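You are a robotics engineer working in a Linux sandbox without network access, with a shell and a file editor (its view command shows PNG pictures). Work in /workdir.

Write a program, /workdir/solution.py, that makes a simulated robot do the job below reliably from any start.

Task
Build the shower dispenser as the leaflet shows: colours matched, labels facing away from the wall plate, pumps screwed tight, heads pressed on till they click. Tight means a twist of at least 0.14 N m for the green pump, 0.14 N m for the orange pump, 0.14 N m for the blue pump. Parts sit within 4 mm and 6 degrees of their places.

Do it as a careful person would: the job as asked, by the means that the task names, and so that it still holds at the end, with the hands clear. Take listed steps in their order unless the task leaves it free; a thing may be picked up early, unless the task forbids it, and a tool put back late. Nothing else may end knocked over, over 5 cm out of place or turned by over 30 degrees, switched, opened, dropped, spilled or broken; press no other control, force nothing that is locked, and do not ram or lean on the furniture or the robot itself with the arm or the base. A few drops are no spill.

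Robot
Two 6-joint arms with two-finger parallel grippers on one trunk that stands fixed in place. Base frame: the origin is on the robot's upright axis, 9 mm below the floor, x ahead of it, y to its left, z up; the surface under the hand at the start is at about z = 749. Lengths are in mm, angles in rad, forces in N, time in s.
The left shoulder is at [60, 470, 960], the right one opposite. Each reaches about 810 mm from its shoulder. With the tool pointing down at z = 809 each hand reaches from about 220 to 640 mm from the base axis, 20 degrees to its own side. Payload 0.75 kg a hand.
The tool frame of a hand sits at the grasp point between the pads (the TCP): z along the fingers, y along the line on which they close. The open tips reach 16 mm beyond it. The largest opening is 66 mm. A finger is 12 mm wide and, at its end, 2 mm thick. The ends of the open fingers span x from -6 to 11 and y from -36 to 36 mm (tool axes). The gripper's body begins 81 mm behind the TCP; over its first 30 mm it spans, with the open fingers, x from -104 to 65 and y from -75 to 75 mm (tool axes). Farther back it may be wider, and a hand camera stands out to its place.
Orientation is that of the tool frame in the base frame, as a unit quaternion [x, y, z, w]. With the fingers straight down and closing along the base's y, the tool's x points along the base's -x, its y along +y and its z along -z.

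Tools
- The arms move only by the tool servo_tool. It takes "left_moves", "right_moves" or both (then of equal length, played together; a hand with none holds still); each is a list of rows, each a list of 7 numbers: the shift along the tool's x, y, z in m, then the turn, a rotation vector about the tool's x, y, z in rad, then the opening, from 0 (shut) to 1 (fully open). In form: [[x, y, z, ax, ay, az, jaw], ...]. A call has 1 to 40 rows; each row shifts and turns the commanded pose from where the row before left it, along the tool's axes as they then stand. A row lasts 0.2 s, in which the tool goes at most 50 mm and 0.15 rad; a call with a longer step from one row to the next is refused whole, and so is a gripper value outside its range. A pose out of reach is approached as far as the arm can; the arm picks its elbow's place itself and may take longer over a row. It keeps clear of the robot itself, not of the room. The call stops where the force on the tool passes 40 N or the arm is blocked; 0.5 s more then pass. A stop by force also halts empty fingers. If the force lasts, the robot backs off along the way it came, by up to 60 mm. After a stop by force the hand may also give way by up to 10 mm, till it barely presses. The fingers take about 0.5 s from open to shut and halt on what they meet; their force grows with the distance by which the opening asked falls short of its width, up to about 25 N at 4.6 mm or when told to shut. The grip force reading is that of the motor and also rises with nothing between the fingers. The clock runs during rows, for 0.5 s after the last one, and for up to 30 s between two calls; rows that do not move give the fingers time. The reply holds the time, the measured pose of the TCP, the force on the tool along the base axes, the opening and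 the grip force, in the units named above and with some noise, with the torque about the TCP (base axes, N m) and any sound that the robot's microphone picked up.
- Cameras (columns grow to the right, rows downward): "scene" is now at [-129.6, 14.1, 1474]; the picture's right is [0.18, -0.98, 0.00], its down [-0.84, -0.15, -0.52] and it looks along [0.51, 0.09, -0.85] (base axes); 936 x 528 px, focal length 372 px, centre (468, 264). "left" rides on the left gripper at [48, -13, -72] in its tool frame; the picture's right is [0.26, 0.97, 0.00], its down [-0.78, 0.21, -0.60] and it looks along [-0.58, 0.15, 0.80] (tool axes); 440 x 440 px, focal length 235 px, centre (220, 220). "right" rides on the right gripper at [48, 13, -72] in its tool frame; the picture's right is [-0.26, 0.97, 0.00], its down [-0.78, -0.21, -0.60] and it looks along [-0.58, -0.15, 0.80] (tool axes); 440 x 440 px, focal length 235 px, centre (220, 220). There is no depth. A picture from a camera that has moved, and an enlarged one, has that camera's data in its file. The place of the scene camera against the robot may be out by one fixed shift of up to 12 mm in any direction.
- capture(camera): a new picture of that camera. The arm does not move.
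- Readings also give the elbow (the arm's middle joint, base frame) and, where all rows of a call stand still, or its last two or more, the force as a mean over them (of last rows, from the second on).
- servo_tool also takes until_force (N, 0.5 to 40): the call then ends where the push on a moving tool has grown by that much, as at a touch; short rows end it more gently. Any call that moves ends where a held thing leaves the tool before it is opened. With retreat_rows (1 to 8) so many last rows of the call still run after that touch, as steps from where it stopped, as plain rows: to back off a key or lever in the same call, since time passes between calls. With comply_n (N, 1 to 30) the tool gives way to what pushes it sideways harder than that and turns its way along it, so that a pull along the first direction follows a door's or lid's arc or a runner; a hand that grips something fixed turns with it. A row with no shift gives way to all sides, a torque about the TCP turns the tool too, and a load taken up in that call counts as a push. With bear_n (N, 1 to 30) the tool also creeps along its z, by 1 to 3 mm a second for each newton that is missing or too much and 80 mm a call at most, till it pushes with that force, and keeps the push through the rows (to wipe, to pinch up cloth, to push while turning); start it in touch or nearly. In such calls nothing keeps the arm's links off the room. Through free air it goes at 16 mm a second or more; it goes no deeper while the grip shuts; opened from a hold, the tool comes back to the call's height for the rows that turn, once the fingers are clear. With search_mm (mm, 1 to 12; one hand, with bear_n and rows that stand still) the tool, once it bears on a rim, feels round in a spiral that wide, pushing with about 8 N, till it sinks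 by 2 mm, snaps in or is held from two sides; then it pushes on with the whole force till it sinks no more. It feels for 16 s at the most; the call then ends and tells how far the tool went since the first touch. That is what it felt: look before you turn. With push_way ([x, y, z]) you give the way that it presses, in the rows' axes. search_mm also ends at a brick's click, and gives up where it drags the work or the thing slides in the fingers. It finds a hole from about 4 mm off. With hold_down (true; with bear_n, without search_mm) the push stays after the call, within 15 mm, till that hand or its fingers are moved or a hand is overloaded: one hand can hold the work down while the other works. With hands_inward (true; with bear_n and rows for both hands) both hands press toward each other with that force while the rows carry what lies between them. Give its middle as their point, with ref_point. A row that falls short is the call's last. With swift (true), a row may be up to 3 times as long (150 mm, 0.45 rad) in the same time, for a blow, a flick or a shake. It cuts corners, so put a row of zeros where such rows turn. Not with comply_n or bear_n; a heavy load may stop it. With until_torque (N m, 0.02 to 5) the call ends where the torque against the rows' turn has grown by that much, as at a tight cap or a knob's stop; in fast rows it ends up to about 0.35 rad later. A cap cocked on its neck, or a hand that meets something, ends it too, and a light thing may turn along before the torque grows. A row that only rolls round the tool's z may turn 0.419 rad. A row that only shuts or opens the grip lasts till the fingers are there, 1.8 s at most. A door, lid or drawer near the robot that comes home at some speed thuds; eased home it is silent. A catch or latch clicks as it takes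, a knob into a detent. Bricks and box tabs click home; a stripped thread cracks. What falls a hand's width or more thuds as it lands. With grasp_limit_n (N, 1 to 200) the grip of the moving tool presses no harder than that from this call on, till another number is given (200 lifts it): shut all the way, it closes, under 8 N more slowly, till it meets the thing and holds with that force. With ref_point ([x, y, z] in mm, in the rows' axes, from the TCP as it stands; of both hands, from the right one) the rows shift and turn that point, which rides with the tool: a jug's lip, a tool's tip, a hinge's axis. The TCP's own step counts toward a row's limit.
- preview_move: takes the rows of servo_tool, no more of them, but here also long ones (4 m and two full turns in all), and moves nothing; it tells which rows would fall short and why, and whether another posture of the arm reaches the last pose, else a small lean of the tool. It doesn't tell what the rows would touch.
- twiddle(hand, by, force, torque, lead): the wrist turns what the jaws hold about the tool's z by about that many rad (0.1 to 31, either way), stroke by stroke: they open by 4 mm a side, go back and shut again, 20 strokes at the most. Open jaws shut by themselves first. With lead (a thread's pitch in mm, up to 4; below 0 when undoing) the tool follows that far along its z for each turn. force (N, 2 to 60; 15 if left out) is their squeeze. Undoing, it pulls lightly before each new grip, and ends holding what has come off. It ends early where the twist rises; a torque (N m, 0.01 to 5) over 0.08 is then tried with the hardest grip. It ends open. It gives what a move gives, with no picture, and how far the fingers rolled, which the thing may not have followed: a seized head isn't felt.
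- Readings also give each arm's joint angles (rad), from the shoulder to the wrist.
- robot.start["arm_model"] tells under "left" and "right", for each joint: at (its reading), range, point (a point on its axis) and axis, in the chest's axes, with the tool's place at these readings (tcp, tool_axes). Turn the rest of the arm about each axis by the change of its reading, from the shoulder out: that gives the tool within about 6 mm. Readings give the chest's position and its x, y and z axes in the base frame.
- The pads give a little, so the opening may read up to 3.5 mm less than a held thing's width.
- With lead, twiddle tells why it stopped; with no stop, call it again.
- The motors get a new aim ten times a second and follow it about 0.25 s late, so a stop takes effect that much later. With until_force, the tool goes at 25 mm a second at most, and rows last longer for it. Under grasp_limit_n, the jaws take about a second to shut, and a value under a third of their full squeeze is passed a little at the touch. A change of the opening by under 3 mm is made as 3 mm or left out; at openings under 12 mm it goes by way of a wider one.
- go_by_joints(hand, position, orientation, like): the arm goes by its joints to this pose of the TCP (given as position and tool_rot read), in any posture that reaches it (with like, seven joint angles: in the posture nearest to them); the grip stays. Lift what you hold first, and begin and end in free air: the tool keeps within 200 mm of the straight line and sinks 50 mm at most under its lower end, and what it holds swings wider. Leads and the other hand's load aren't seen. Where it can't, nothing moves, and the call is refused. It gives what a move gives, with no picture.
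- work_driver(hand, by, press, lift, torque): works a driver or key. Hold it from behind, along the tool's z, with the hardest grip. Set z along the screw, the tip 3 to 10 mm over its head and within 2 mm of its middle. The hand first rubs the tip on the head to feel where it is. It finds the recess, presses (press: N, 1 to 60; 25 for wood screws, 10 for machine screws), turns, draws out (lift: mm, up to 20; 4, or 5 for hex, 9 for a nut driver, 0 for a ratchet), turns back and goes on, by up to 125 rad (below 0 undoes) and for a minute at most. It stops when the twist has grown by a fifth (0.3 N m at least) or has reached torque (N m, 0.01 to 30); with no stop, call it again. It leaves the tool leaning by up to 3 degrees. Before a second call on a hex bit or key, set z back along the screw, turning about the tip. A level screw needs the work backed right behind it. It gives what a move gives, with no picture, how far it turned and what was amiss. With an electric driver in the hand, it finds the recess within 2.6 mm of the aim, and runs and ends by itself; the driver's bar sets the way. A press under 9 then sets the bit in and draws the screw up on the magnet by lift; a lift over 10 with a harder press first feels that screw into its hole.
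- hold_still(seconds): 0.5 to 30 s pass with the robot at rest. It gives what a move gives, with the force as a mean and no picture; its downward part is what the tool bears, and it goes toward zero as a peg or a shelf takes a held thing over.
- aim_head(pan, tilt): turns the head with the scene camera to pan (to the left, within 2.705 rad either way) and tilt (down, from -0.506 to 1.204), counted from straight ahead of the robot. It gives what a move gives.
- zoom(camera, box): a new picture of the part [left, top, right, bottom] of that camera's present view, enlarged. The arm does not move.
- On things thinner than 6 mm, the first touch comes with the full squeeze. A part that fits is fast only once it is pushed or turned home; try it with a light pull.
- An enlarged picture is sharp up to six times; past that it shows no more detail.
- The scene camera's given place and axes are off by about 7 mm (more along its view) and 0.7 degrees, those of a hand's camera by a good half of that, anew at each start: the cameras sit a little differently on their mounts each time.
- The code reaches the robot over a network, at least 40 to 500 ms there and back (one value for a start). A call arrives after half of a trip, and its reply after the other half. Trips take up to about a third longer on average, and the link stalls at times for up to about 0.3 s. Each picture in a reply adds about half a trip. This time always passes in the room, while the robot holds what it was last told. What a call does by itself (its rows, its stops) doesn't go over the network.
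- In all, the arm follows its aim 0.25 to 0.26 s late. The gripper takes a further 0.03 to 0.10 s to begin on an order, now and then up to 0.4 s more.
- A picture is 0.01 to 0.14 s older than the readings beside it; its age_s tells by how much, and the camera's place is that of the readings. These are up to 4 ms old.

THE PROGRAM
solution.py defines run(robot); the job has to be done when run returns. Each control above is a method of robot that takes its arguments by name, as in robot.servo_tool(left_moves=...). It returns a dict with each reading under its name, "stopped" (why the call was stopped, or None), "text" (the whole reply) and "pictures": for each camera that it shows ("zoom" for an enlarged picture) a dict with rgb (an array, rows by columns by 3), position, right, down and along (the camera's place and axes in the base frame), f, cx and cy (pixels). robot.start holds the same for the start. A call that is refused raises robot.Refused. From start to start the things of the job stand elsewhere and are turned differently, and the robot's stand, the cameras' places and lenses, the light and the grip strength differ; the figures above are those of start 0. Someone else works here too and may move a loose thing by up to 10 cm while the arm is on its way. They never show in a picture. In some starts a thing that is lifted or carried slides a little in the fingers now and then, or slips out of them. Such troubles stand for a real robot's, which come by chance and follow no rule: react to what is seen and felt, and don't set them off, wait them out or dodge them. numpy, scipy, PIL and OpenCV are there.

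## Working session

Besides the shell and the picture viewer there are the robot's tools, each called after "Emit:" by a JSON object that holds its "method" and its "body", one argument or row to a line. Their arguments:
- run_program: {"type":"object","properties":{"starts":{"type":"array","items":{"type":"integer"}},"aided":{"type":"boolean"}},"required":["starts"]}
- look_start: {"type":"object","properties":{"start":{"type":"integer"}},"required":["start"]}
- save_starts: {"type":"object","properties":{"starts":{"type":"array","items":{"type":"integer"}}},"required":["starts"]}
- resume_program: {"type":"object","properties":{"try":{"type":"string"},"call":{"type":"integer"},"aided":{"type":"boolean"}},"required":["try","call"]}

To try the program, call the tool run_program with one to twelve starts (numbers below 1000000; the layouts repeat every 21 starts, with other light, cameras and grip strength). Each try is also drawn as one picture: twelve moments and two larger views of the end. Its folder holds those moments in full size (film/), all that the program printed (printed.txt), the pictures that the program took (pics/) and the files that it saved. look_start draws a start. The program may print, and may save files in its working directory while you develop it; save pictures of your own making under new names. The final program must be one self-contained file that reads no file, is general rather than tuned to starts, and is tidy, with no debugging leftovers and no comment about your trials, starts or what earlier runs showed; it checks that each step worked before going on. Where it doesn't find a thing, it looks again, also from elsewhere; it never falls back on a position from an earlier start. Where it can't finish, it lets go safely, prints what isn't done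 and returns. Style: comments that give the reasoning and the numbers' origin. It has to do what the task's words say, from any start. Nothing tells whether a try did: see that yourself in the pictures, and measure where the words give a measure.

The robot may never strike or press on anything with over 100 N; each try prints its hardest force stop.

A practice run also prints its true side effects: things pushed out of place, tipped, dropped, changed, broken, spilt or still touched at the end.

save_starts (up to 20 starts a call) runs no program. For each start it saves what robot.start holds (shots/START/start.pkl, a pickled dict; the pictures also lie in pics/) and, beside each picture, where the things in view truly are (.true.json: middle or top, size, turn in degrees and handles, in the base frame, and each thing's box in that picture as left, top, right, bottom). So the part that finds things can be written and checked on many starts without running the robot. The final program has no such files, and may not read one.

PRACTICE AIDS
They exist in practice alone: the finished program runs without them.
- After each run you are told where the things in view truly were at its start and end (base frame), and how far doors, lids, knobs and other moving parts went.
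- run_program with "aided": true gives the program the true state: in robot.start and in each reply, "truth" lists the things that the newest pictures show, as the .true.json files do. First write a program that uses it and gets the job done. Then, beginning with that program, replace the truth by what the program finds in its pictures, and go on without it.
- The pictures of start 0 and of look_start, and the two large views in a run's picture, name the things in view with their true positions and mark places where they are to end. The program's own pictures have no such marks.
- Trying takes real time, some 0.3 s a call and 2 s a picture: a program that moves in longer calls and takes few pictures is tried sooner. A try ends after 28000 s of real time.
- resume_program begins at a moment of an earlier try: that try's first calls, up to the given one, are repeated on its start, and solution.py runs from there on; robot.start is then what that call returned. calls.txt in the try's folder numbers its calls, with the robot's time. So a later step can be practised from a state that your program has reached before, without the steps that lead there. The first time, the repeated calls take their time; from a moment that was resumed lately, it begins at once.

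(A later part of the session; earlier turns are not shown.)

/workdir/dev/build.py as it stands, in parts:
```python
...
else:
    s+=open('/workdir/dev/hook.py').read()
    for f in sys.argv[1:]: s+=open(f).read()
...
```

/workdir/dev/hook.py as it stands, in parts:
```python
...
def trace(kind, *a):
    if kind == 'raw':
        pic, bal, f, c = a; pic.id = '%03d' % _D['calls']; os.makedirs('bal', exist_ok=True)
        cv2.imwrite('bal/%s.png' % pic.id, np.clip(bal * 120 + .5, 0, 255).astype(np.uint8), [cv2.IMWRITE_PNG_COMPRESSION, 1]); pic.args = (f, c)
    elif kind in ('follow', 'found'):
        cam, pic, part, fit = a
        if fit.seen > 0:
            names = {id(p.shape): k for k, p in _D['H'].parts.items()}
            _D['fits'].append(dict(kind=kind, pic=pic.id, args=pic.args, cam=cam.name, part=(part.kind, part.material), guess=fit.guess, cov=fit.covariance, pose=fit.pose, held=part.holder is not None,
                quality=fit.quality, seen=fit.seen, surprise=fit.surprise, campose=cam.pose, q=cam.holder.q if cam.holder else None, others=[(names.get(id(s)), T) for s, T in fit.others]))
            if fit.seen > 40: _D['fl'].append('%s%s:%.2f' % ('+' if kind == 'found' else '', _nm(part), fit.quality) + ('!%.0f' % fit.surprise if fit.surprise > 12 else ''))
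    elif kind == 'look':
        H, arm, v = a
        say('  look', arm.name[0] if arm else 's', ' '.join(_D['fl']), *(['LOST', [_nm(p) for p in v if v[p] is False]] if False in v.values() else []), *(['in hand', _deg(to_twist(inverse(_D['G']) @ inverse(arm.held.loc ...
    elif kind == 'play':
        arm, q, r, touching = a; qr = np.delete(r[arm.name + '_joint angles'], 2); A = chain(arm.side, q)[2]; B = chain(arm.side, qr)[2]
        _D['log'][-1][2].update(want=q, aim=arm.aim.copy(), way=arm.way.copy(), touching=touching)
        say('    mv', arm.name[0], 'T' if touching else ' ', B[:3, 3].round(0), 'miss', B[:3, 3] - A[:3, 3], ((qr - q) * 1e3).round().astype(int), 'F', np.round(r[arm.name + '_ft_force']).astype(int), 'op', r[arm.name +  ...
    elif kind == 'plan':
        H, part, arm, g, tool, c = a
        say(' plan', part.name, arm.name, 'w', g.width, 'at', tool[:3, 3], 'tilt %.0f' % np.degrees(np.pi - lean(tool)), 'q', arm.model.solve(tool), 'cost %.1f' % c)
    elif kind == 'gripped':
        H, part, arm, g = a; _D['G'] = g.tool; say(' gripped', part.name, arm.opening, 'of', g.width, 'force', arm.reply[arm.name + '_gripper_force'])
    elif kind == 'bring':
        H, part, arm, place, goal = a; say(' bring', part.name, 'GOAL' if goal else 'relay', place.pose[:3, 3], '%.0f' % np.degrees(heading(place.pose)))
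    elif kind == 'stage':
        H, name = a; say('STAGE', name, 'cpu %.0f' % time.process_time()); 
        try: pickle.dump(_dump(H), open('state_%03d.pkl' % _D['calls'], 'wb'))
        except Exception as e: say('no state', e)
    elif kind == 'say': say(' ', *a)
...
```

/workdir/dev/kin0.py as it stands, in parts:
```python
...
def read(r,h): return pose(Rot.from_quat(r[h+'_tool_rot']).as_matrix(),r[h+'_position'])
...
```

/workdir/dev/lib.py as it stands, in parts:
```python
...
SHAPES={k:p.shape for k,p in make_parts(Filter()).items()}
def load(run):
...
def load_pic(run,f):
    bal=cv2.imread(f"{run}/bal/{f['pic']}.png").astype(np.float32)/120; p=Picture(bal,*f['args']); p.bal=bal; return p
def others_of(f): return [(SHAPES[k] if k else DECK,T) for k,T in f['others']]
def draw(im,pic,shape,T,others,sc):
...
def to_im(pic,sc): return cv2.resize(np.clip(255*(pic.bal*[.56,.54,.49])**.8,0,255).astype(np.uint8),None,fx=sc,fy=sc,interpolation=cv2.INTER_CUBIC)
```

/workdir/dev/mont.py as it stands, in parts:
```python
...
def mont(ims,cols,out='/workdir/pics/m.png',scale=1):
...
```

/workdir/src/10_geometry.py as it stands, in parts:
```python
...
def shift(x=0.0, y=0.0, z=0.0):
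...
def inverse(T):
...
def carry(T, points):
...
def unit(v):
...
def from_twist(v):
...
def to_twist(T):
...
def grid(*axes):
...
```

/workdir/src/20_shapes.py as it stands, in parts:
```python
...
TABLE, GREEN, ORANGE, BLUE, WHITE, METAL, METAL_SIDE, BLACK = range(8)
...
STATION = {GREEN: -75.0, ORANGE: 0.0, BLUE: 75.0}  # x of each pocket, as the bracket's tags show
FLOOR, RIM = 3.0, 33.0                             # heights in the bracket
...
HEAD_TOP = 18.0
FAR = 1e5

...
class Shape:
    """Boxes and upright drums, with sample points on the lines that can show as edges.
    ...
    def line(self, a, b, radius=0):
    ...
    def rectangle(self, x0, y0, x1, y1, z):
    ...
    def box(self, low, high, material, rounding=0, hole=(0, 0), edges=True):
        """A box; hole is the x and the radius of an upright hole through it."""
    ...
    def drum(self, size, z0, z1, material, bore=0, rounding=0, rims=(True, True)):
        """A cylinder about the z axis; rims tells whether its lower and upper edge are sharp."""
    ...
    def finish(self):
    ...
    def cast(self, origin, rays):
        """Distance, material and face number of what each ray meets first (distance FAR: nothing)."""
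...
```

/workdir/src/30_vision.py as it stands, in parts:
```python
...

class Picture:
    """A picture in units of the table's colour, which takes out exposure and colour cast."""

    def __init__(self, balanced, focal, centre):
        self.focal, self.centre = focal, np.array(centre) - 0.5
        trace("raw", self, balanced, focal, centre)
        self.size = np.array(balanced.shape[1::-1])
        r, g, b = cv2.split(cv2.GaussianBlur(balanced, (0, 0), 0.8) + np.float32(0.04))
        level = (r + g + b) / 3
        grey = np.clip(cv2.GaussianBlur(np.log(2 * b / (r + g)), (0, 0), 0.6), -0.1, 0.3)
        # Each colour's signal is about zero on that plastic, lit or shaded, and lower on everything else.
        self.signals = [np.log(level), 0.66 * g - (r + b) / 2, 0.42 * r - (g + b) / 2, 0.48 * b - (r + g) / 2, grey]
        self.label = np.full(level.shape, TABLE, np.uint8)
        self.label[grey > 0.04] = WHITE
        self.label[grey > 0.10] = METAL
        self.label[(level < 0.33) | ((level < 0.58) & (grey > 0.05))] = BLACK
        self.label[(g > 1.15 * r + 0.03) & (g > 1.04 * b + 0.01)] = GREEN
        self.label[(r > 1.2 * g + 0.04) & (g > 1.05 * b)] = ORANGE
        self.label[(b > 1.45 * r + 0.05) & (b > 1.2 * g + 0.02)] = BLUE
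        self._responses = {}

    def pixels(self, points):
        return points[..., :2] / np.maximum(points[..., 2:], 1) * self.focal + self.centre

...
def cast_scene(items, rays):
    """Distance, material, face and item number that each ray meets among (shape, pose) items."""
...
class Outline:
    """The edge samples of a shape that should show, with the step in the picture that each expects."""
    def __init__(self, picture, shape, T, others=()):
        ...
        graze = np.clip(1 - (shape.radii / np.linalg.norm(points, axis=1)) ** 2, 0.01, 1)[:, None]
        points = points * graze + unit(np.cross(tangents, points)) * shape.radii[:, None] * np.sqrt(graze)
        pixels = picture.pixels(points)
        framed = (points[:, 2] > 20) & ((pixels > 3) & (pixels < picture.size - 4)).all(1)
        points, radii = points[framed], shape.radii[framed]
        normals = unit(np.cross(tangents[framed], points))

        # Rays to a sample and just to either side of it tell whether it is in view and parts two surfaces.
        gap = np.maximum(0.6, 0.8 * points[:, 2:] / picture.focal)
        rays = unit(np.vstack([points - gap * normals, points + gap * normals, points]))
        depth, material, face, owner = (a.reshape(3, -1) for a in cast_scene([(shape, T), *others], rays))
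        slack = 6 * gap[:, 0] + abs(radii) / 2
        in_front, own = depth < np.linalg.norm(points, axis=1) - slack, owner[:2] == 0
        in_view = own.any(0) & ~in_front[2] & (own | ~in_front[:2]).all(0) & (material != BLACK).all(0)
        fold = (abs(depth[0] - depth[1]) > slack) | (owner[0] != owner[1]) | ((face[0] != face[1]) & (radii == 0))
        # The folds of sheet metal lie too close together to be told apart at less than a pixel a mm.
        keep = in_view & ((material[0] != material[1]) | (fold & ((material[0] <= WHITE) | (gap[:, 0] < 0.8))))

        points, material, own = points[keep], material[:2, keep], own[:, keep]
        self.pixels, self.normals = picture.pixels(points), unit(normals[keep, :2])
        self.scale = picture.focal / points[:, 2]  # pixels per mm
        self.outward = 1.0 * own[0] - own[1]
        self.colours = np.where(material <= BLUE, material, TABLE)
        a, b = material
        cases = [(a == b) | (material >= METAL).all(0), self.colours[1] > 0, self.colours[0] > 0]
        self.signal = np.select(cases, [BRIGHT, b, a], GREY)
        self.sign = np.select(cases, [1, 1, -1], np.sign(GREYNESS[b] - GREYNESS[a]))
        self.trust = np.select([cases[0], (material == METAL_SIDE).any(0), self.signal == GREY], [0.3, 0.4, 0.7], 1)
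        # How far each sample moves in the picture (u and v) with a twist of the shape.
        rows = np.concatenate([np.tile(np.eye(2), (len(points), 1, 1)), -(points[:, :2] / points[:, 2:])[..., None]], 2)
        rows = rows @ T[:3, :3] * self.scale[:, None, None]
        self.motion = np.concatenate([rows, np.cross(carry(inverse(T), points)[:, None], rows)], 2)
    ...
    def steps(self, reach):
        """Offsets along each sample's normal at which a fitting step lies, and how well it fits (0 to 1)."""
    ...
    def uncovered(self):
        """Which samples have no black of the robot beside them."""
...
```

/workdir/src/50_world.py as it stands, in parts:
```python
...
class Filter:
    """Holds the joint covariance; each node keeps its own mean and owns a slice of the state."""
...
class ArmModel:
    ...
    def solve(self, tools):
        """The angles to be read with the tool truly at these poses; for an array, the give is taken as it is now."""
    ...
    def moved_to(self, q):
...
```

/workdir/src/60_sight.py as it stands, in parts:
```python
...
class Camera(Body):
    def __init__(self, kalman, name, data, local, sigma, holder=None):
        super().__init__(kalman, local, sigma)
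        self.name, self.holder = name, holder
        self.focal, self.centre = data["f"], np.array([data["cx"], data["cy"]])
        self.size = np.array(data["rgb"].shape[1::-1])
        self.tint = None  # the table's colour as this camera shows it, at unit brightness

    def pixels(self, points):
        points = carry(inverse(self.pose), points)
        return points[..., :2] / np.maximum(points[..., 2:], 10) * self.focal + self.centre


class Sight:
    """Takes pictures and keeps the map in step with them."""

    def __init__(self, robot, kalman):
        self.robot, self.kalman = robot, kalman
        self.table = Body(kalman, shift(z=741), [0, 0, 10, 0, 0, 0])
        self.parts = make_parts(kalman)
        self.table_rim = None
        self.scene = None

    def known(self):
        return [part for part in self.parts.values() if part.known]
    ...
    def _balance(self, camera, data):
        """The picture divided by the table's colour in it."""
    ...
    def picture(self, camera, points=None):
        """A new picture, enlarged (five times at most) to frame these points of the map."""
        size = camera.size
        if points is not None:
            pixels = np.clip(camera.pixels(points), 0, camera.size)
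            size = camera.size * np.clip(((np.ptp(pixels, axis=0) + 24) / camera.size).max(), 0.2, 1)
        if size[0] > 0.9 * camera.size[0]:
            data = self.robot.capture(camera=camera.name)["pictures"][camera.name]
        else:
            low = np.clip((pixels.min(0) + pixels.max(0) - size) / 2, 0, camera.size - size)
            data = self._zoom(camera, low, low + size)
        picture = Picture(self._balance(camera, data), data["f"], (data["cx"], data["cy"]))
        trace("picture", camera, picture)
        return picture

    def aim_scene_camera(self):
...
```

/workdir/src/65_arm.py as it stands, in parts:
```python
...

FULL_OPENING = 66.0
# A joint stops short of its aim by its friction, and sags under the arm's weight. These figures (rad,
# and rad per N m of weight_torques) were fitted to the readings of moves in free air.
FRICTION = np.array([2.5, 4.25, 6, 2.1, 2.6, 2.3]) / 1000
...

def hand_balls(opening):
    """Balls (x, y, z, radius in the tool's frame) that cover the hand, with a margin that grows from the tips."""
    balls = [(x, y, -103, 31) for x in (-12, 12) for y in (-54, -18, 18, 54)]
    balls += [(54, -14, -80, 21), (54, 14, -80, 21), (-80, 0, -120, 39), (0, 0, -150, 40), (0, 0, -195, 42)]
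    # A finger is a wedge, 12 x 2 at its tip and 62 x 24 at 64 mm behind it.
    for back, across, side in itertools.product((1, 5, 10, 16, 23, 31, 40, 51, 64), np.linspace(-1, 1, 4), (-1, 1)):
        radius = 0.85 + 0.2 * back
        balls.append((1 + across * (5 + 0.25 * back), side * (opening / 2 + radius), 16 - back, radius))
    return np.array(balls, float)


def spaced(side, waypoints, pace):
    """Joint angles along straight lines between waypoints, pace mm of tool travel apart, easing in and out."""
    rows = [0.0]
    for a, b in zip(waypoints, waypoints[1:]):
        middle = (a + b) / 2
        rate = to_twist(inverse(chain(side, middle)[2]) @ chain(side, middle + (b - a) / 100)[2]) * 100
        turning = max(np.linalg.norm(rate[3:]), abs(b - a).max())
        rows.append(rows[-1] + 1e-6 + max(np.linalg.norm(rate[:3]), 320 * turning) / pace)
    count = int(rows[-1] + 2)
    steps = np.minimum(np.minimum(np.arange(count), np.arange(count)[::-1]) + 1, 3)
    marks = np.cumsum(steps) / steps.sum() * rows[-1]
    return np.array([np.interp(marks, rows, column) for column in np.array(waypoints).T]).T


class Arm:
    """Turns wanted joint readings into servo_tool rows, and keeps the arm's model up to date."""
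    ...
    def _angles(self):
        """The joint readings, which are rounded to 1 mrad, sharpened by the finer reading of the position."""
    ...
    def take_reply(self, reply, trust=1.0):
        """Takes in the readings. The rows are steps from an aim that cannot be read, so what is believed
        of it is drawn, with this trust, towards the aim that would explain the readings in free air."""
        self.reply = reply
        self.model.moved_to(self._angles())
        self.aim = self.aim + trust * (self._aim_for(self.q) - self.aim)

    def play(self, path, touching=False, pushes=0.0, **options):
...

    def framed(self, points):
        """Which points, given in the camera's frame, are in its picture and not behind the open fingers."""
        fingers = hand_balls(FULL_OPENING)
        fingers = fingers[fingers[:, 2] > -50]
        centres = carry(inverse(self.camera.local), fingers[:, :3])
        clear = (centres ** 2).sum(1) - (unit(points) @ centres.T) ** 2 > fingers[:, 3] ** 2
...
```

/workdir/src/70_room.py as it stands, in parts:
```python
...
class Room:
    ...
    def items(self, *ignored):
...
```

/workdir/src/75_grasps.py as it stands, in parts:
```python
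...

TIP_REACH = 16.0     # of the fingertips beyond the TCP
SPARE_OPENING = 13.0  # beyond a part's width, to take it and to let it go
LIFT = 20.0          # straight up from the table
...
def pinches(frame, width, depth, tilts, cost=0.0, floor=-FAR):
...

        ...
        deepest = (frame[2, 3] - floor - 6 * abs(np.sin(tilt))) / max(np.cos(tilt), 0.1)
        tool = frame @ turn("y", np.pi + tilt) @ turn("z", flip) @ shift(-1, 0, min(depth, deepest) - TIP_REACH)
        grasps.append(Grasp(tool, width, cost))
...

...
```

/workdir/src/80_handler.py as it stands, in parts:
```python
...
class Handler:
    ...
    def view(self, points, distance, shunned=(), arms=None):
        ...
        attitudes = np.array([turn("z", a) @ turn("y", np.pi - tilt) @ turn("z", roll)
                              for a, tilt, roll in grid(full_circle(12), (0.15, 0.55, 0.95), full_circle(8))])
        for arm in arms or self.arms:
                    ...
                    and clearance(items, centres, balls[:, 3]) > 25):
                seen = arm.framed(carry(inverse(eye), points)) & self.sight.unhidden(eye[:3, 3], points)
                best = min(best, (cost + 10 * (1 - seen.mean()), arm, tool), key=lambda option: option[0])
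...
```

View /workdir/pics/m.png

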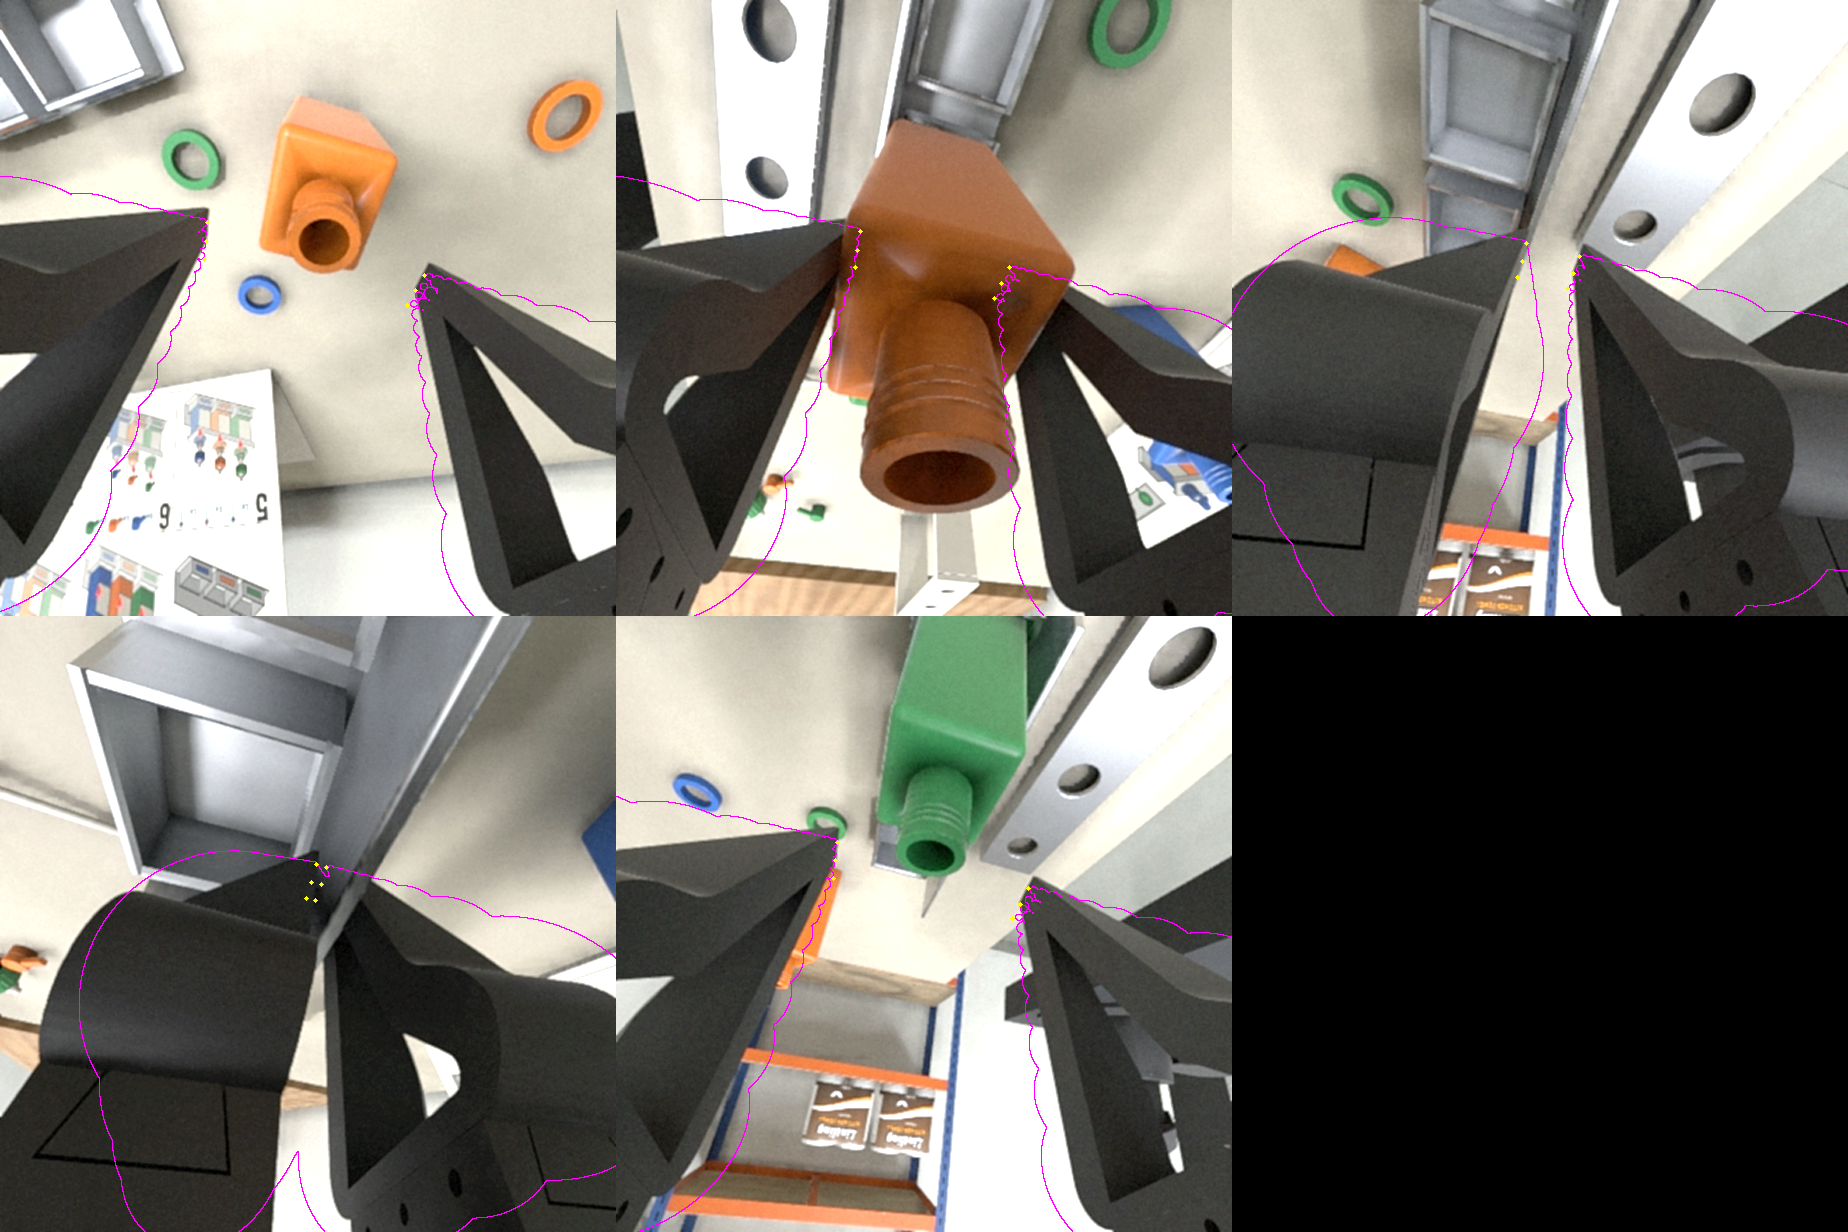

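```bash
cd /workdir && python3 - <<'E'
p='/workdir/src/30_vision.py'; s=open(p).read()
s=s.replace('''takes out exposure and colour cast."""

    def __init__(self, balanced, focal, centre):''','''takes out exposure and colour cast.

    fingers are balls, in the camera's frame, round what shows of the hand that carries the camera.
    """

    def __init__(self, balanced, focal, centre, fingers=None):''')
s=s.replace('trace("raw", self, balanced, focal, centre)','trace("raw", self, balanced, focal, centre, fingers)')
s=s.replace('''        self.label[(level < 0.33) | ((level < 0.58) & (grey > 0.05))] = BLACK
''','''        robot = (level < 0.33) | (grey > 0.05) if fingers is None else self._cover(fingers)
        self.label[robot & (level < 0.58)] = BLACK
''')
s=s.replace('''    def pixels(self, points):
        return points[..., :2] / np.maximum(points[..., 2:], 1)''','''    def _cover(self, balls):
        coarse = self.size // 4
        met = meets_balls(self.rays(grid(np.arange(coarse[1]), np.arange(coarse[0]))[:, ::-1] * 4 + 1.5), balls)
        return cv2.resize(met.reshape(coarse[::-1]).astype(np.uint8), self.size.tolist()) > 0

    def pixels(self, points):
        return points[..., :2] / np.maximum(points[..., 2:], 1)''')
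s=s.replace('''class Picture:''','''def meets_balls(rays, balls):
    along = np.maximum(rays @ balls[:, :3].T, 0)
    return ((balls[:, :3] ** 2).sum(1) - along ** 2 < balls[:, 3] ** 2).any(-1)


class Picture:''')
s=s.replace('''        gap = np.maximum(0.6, 0.8 * points[:, 2:] / picture.focal)
        rays = unit(np.vstack([points - gap * normals, points + gap * normals, points]))
        depth, material, face, owner = (a.reshape(3, -1) for a in cast_scene([(shape, T), *others], rays))''','''        # Two more, farther aside, tell whether the colours there are wide enough to be made out.
        pixel = points[:, 2:] / picture.focal
        gap = np.maximum(0.6, 0.8 * pixel)
        rays = unit(np.vstack([points + aside * normals for aside in (-gap, gap, 0, -2.6 * pixel, 2.6 * pixel)]))
        depth, material, face, owner = (a.reshape(5, -1) for a in cast_scene([(shape, T), *others], rays))
        colours = np.where(material <= BLUE, material, TABLE)''')
s=s.replace('''& (material != BLACK).all(0)
        fold''','''& (material != BLACK).all(0)
        in_view &= (colours[:2] == colours[3:]).all(0) | (pixel[:, 0] < 0.25)
        fold''')
s=s.replace('''        self.outward = 1.0 * own[0] - own[1]
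        self.colours = np.where(material <= BLUE, material, TABLE)
''','''        self.outward, self.colours = 1.0 * own[0] - own[1], colours[:2, keep]
''')
open(p,'w').write(s)

p='/workdir/src/65_arm.py'; s=open(p).read()
a=s.index('def hand_balls'); b=s.index('def spaced')
hb=s[a:b].replace('(1 + across','(TIP_SIDE + across').replace('16 - back','TIP_REACH - back'); s=s[:a]+s[b:]
s=s[:s.index('\n    def framed')]
s=s.replace('''        self.reply = reply
        self.model.moved_to(self._angles())
''','''        self.reply = reply
        self.model.moved_to(self._angles())
        self.camera.opening = self.opening
''')
open(p,'w').write(s)
p='/workdir/src/20_shapes.py'; s=open(p).read()
s=s.replace('FAR = 1e5','''FULL_OPENING = 66.0
TIP_REACH, TIP_SIDE = 16.0, 2.5                    # the middle of the fingertips, along the tool's z and x
FAR = 1e5''')+'\n\n'+hb.rstrip()+'\n'
open(p,'w').write(s)
p='/workdir/src/65_arm.py'; s=open(p).read(); s=s.replace('FULL_OPENING = 66.0\n',''); open(p,'w').write(s)
p='/workdir/src/75_grasps.py'; s=open(p).read(); s=s.replace('TIP_REACH = 16.0     # of the fingertips beyond the TCP\n','').replace('shift(-1, 0, min','shift(-TIP_SIDE, 0, min'); open(p,'w').write(s)
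p='/workdir/src/60_sight.py'; s=open(p).read()
s=s.replace('''at unit brightness

    def pixels(self, points):
        points = carry(inverse(self.pose), points)
        return points[..., :2] / np.maximum(points[..., 2:], 10) * self.focal + self.centre
''','''at unit brightness
        self.opening = FULL_OPENING

    def pixels(self, points):
        points = carry(inverse(self.pose), points)
        return points[..., :2] / np.maximum(points[..., 2:], 10) * self.focal + self.centre

    def fingers(self, opening):
        """Balls in a hand camera's frame that cover what it sees of its own hand."""
        balls = hand_balls(opening)
        balls = np.c_[carry(inverse(self.local), balls[:, :3]), balls[:, 3] + 2]
        return balls[np.linalg.norm(balls[:, :3], axis=1) > 1.3 * balls[:, 3]]

    def framed(self, points):
        """Which points, given in a hand camera's frame, are in its picture and not behind the open fingers."""
        inside = abs(points[:, :2]).max(1) * self.focal < points[:, 2] * self.size[0] / 2.1
        return inside & ~meets_balls(unit(points), self.fingers(FULL_OPENING))
''')
s=s.replace('''        picture = Picture(self._balance(camera, data), data["f"], (data["cx"], data["cy"]))
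        trace("picture", camera, picture)
        return picture
''','''        return Picture(self._balance(camera, data), data["f"], (data["cx"], data["cy"]),
                       camera.fingers(camera.opening) if camera.holder else None)
''')
open(p,'w').write(s)
p='/workdir/src/80_handler.py'; s=open(p).read(); s=s.replace('arm.framed(','arm.camera.framed(').replace('(0.15, 0.55, 0.95)','(0.1, 0.45, 0.8)'); open(p,'w').write(s)
p='/workdir/dev/hook.py'; s=open(p).read(); s=s.replace('pic, bal, f, c = a;','pic, bal, f, c, fg = a;').replace('pic.args = (f, c)','pic.args = (f, c, fg)'); open(p,'w').write(s)
p='/workdir/dev/lib.py'; s=open(p).read()
s=s.replace("p=Picture(bal,*f['args']); p.bal=bal; return p","""a=f['args']
    if len(a)==2 and f.get('cam','scene')!='scene': a=(*a,FG[f['cam']])
    p=Picture(bal,*a); p.bal=bal; return p
_st=pickle.load(open('/workdir/shots/0/start.pkl','rb'))
FG={h:Arm(types.SimpleNamespace(start=_st,capture=lambda camera:_st),Filter(),h).camera.fingers(66) for h in('left','right')}""")
open(p,'w').write(s)
E
cat > dev/ba2.py <<'E'
from lib import *
from scipy.spatial import cKDTree
def bracket(d):
    s = Shape(6); F=d['floor']; W=d['wall']; RIM=d['rim']; LIP=d['lip']
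    s.box((-118, -32, 0), (118, W, F), METAL, edges=False)
    s.box((-118, W, 0), (118, 32, 70), METAL, edges=False)
    s.line((-118, -32, F), (118, -32, F))
    s.rectangle(-118, W, 118, 32, 70)
    for x in (-118, 118):
        s.line((x, -32, F), (x, W, F)); s.line((x, W, F), (x, W, 70))
    for colour, x in STATION.items():
        for hx,hy,t,z0,z1 in ((d['ix'],d['iy'],d['t'],F,RIM),(d['ox']-.5,d['oy']-.5,.5,RIM,LIP)):
            x0, x1, y0, y1 = x-hx-t,x+hx+t,d['cy']-hy-t,d['cy']+hy+t
            for a, b in (((x0, y0), (x1, y0 + t)), ((x0, y1 - t), (x1, y1)), ((x0, y0), (x0 + t, y1)), ((x1 - t, y0), (x1, y1))):
                s.box((*a, z0), (*b, z1), METAL, edges=False)
        s.rectangle(x0,y0,x1,y1,LIP); s.rectangle(x-d['ix'],d['cy']-d['iy'],x+d['ix'],d['cy']+d['iy'],RIM)
        y0=d['cy']-d['iy']-d['t']
        s.box((x - d['tw'], y0 - 0.1, d['t0']), (x + d['tw'], y0, d['t1']), colour)
    return s.finish()
def bottle(d,c):
    s = Shape(5)
    s.box((-26, -d['y'], 0), (26, d['y'], d['sh']), c, rounding=d['r'])
    s.drum(d['n'], d['sh'], 145, c, bore=d['b'], rims=(False, True))
    s.box((-d['lw'], -d['y']-.1, d['l0']), (d['lw'], -d['y'], d['l1']), WHITE)
    return s.finish()
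def plate(d):
    s = Shape(6)
    for (x0, x1), x in zip(((-108, -37), (-37, 37), (37, 108)), (-d['p'],0,d['p'])):
        s.box((x0, -d['y'], 12), (x1, d['y'], 16), METAL, hole=(x, d['h']), edges=False)
    for y in (-d['y'], d['y']-2.5): s.box((-108, y, 0), (108, y + 2.5, 12), METAL, edges=False)
    s.rectangle(-108, -d['y'], 108, d['y'], 16)
    return s.finish()
def collar(d,c):
    s = Shape(3); s.drum(d['r'], 0, d['h'], c, bore=d['b']); return s.finish()
def pump(d,c):
    s = Shape(3)
    s.drum(d['r'], 0, d['ct'], c, rounding=1)
    s.drum(d['nr'], d['ct'], d['nt'], WHITE)
    s.drum(d['sr'], d['nt'], d['st'], WHITE, rounding=0.7, rims=(False, True))
    s.drum(d['br'], -18, 0, WHITE, rims=(False, False))
    s.drum(d['tr'], d['te'], -31, WHITE, rounding=1, rims=(True, False))
    return s.finish()
def head(d,c):
    s = Shape(2.5); s.drum(d['r'], 0, d['h'], c, rounding=d['ro'])
    s.box((-d['w'], -d['l'], d['z0']), (d['w'], -9, d['z1']), c, rounding=1.5); return s.finish()
def rack(d):
    s = Shape(7); X,Y,H=d['x'],d['y'],d['h']
    for (x0, x1), x in zip(((-X, -30), (-30, 30), (30, X)), (-d['p'], 0, d['p'])):
        s.box((x0, -Y, H-4), (x1, Y, H), WHITE, hole=(x, d['r']), edges=False)
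    for x in (-X,X-5): s.box((x, -Y, 0), (x + 5, Y, H-4), WHITE, edges=False)
    s.rectangle(-X, -Y, X, Y, H); return s.finish()
M={'bracket':(bracket,dict(floor=3,wall=29,rim=33,lip=35.5,ix=27.3,iy=24.5,t=3,ox=30,oy=27.3,cy=-1,tw=20,t0=10.6,t1=22.6)),
'bottle':(bottle,dict(y=23,sh=115,r=4,n=12,b=8.3,lw=22,l0=39.5,l1=105.5)),'plate':(plate,dict(p=75,y=27,h=13.4)),'collar':(collar,dict(r=19,h=9,b=12.7)),
'pump':(pump,dict(r=17,ct=20,nr=7,nt=30.5,sr=3.8,st=39.5,br=7,tr=2.5,te=-111.5)),'head':(head,dict(r=11,h=18,ro=1,w=4,l=34,z0=11.5,z1=17.5)),'rack':(rack,dict(x=91,y=25,h=120,p=60,r=9))}
if __name__=='__main__':
  data=[load(r) for r in sys.argv[2:]]
  for kind in sys.argv[1].split(','):
    fn,d=M[kind]; names=list(d); obs=[]
    for run,D in data:
        F={(f['pic'],f['part']):f for f in D['fits'] if f['part'][0]==kind and f['cam']!='scene' and f['quality']>.3 and f['seen']>(60 if kind!='bracket' else 100) and f['args'][0]>(1.2 if kind not in('rack',) else .7)*np.linalg.norm(carry(f['pose'],SHAPES[f['part']].middle))}
        obs+=[dict(f,P=load_pic(run,f),T=f['pose']) for f in F.values()]
    obs=sorted(obs,key=lambda f:-f['seen']*f['args'][0])[:60]
    mk=lambda d,c: fn(d,c) if c<=3 else fn(d)
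    for it in range(8):
        cols={f['part'][1] for f in obs}; S0={c:mk(d,c) for c in cols}; S1={c:[mk({**d,n:d[n]+1e-3},c) for n in names] for c in cols}
        A=np.eye(len(names))*1.; b=np.zeros(len(names)); tot=[]; w0=[3,2.5,2,1.7,1.4,1.2,1.2,1.2][it]
        for f in obs:
            c=f['part'][1]; oth=others_of(f); o=Outline(f['P'],S0[c],f['T'],oth)
            if len(o)<15: continue
            J=np.zeros((len(o),len(names)))
            for j,s1 in enumerate(S1[c]):
                pts=carry(f['T'],s1.points); tg=s1.tangents@f['T'][:3,:3].T; gz=np.clip(1-(s1.radii/np.linalg.norm(pts,axis=1))**2,.01,1)[:,None]
                px=f['P'].pixels(pts*gz+unit(np.cross(tg,pts))*s1.radii[:,None]*np.sqrt(gz)); dd,ix=cKDTree(px).query(o.pixels); J[:,j]=((px[ix]-o.pixels)*o.normals).sum(1)*(dd<.1)/1e-3
            noise=np.hypot(.45,.15*o.scale); off,st=o.steps(int(2*w0*noise.mean())+2); off=off/noise[:,None]
            R=(o.normals[...,None]*o.motion).sum(1)/noise[:,None]; J/=noise[:,None]
            m=st*np.exp(-(off/w0)**2/2); tg=(m*off).sum(1)/(m.sum(1)+1e-9); w=np.maximum(o.trust,.6)*m.sum(1)/(m.sum(1)+.1); tot.append(w.sum()/np.maximum(o.trust,.6)[o.uncovered()|(w>.3)].sum()); w/=1+w.sum()/40
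            Pi=np.linalg.inv(f['cov']*2+np.diag([.5]*3+[1e-5]*3)); tw=to_twist(inverse(f['guess'])@f['T'])
            Hpp=np.linalg.inv((R.T*w)@R+Pi); Hpd=(R.T*w)@J; gp=(R.T*w)@tg-Pi@tw
            A+=(J.T*w)@J-Hpd.T@Hpp@Hpd; b+=(J.T*w)@tg-Hpd.T@Hpp@gp; f['bk']=(Hpp,Hpd,gp)
        dl=np.linalg.solve(A,b)*1.3
        for f in obs:
            if 'bk' in f: Hpp,Hpd,gp=f.pop('bk'); f['T']=f['T']@from_twist(Hpp@(gp-Hpd@dl))
        for n,v in zip(names,dl): d[n]+=v
    print(kind,len(obs),'q %.2f'%np.nanmean(tot),' '.join('%s=%.2f(%.2f)'%(n,d[n],sg) for n,sg in zip(names,np.sqrt(np.diag(np.linalg.inv(A))))))
    ims=[]
    for f in obs[:24:4]:
        im=to_im(f['P'],1.4); draw(im,f['P'],mk(d,f['part'][1]),f['T'],others_of(f),1.4); ims.append(im)
    mont(ims,3,out=f'pics/ba_{kind}.png')
E
(python3 dev/ba2.py bracket,rack 009_start6 009_start11 008_start0 & python3 dev/ba2.py bottle,plate,collar,pump,head 009_start6 009_start11 008_start0; wait) 2>&1 | tail -20
```

```text
bracket 35 q 0.72 floor=3.53(0.14) wall=28.72(0.03) rim=32.13(0.06) lip=34.30(0.07) ix=27.13(0.02) iy=24.33(0.03) t=2.86(0.06) ox=30.69(0.02) oy=27.46(0.03) cy=-1.55(0.04) tw=20.02(0.07) t0=10.54(0.14) t1=21.99(0.13)
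rack 40 q 0.72 x=90.86(0.17) y=23.28(0.05) h=119.48(0.22) p=60.20(0.11) r=8.83(0.03)
bottle 50 q 0.74 y=22.95(0.03) sh=114.77(0.07) r=4.02(0.08) n=11.93(0.03) b=8.08(0.04) lw=22.23(0.05) l0=38.89(0.17) l1=105.98(0.10)
plate 15 q 0.85 p=75.30(0.12) y=26.86(0.04) h=13.43(0.03)
collar 12 q 0.76 r=18.97(0.04) h=8.56(0.06) b=12.61(0.04)
pump 48 q 0.75 r=17.19(0.02) ct=19.25(0.04) nr=6.96(0.03) nt=29.99(0.06) sr=3.93(0.04) st=38.92(0.06) br=6.83(0.03) tr=2.15(0.01) te=-112.11(0.19)
head 35 q 0.84 r=10.86(0.02) h=18.53(0.18) ro=1.60(0.14) w=3.87(0.03) l=33.88(0.06) z0=11.78(0.13) z1=17.71(0.13)
```

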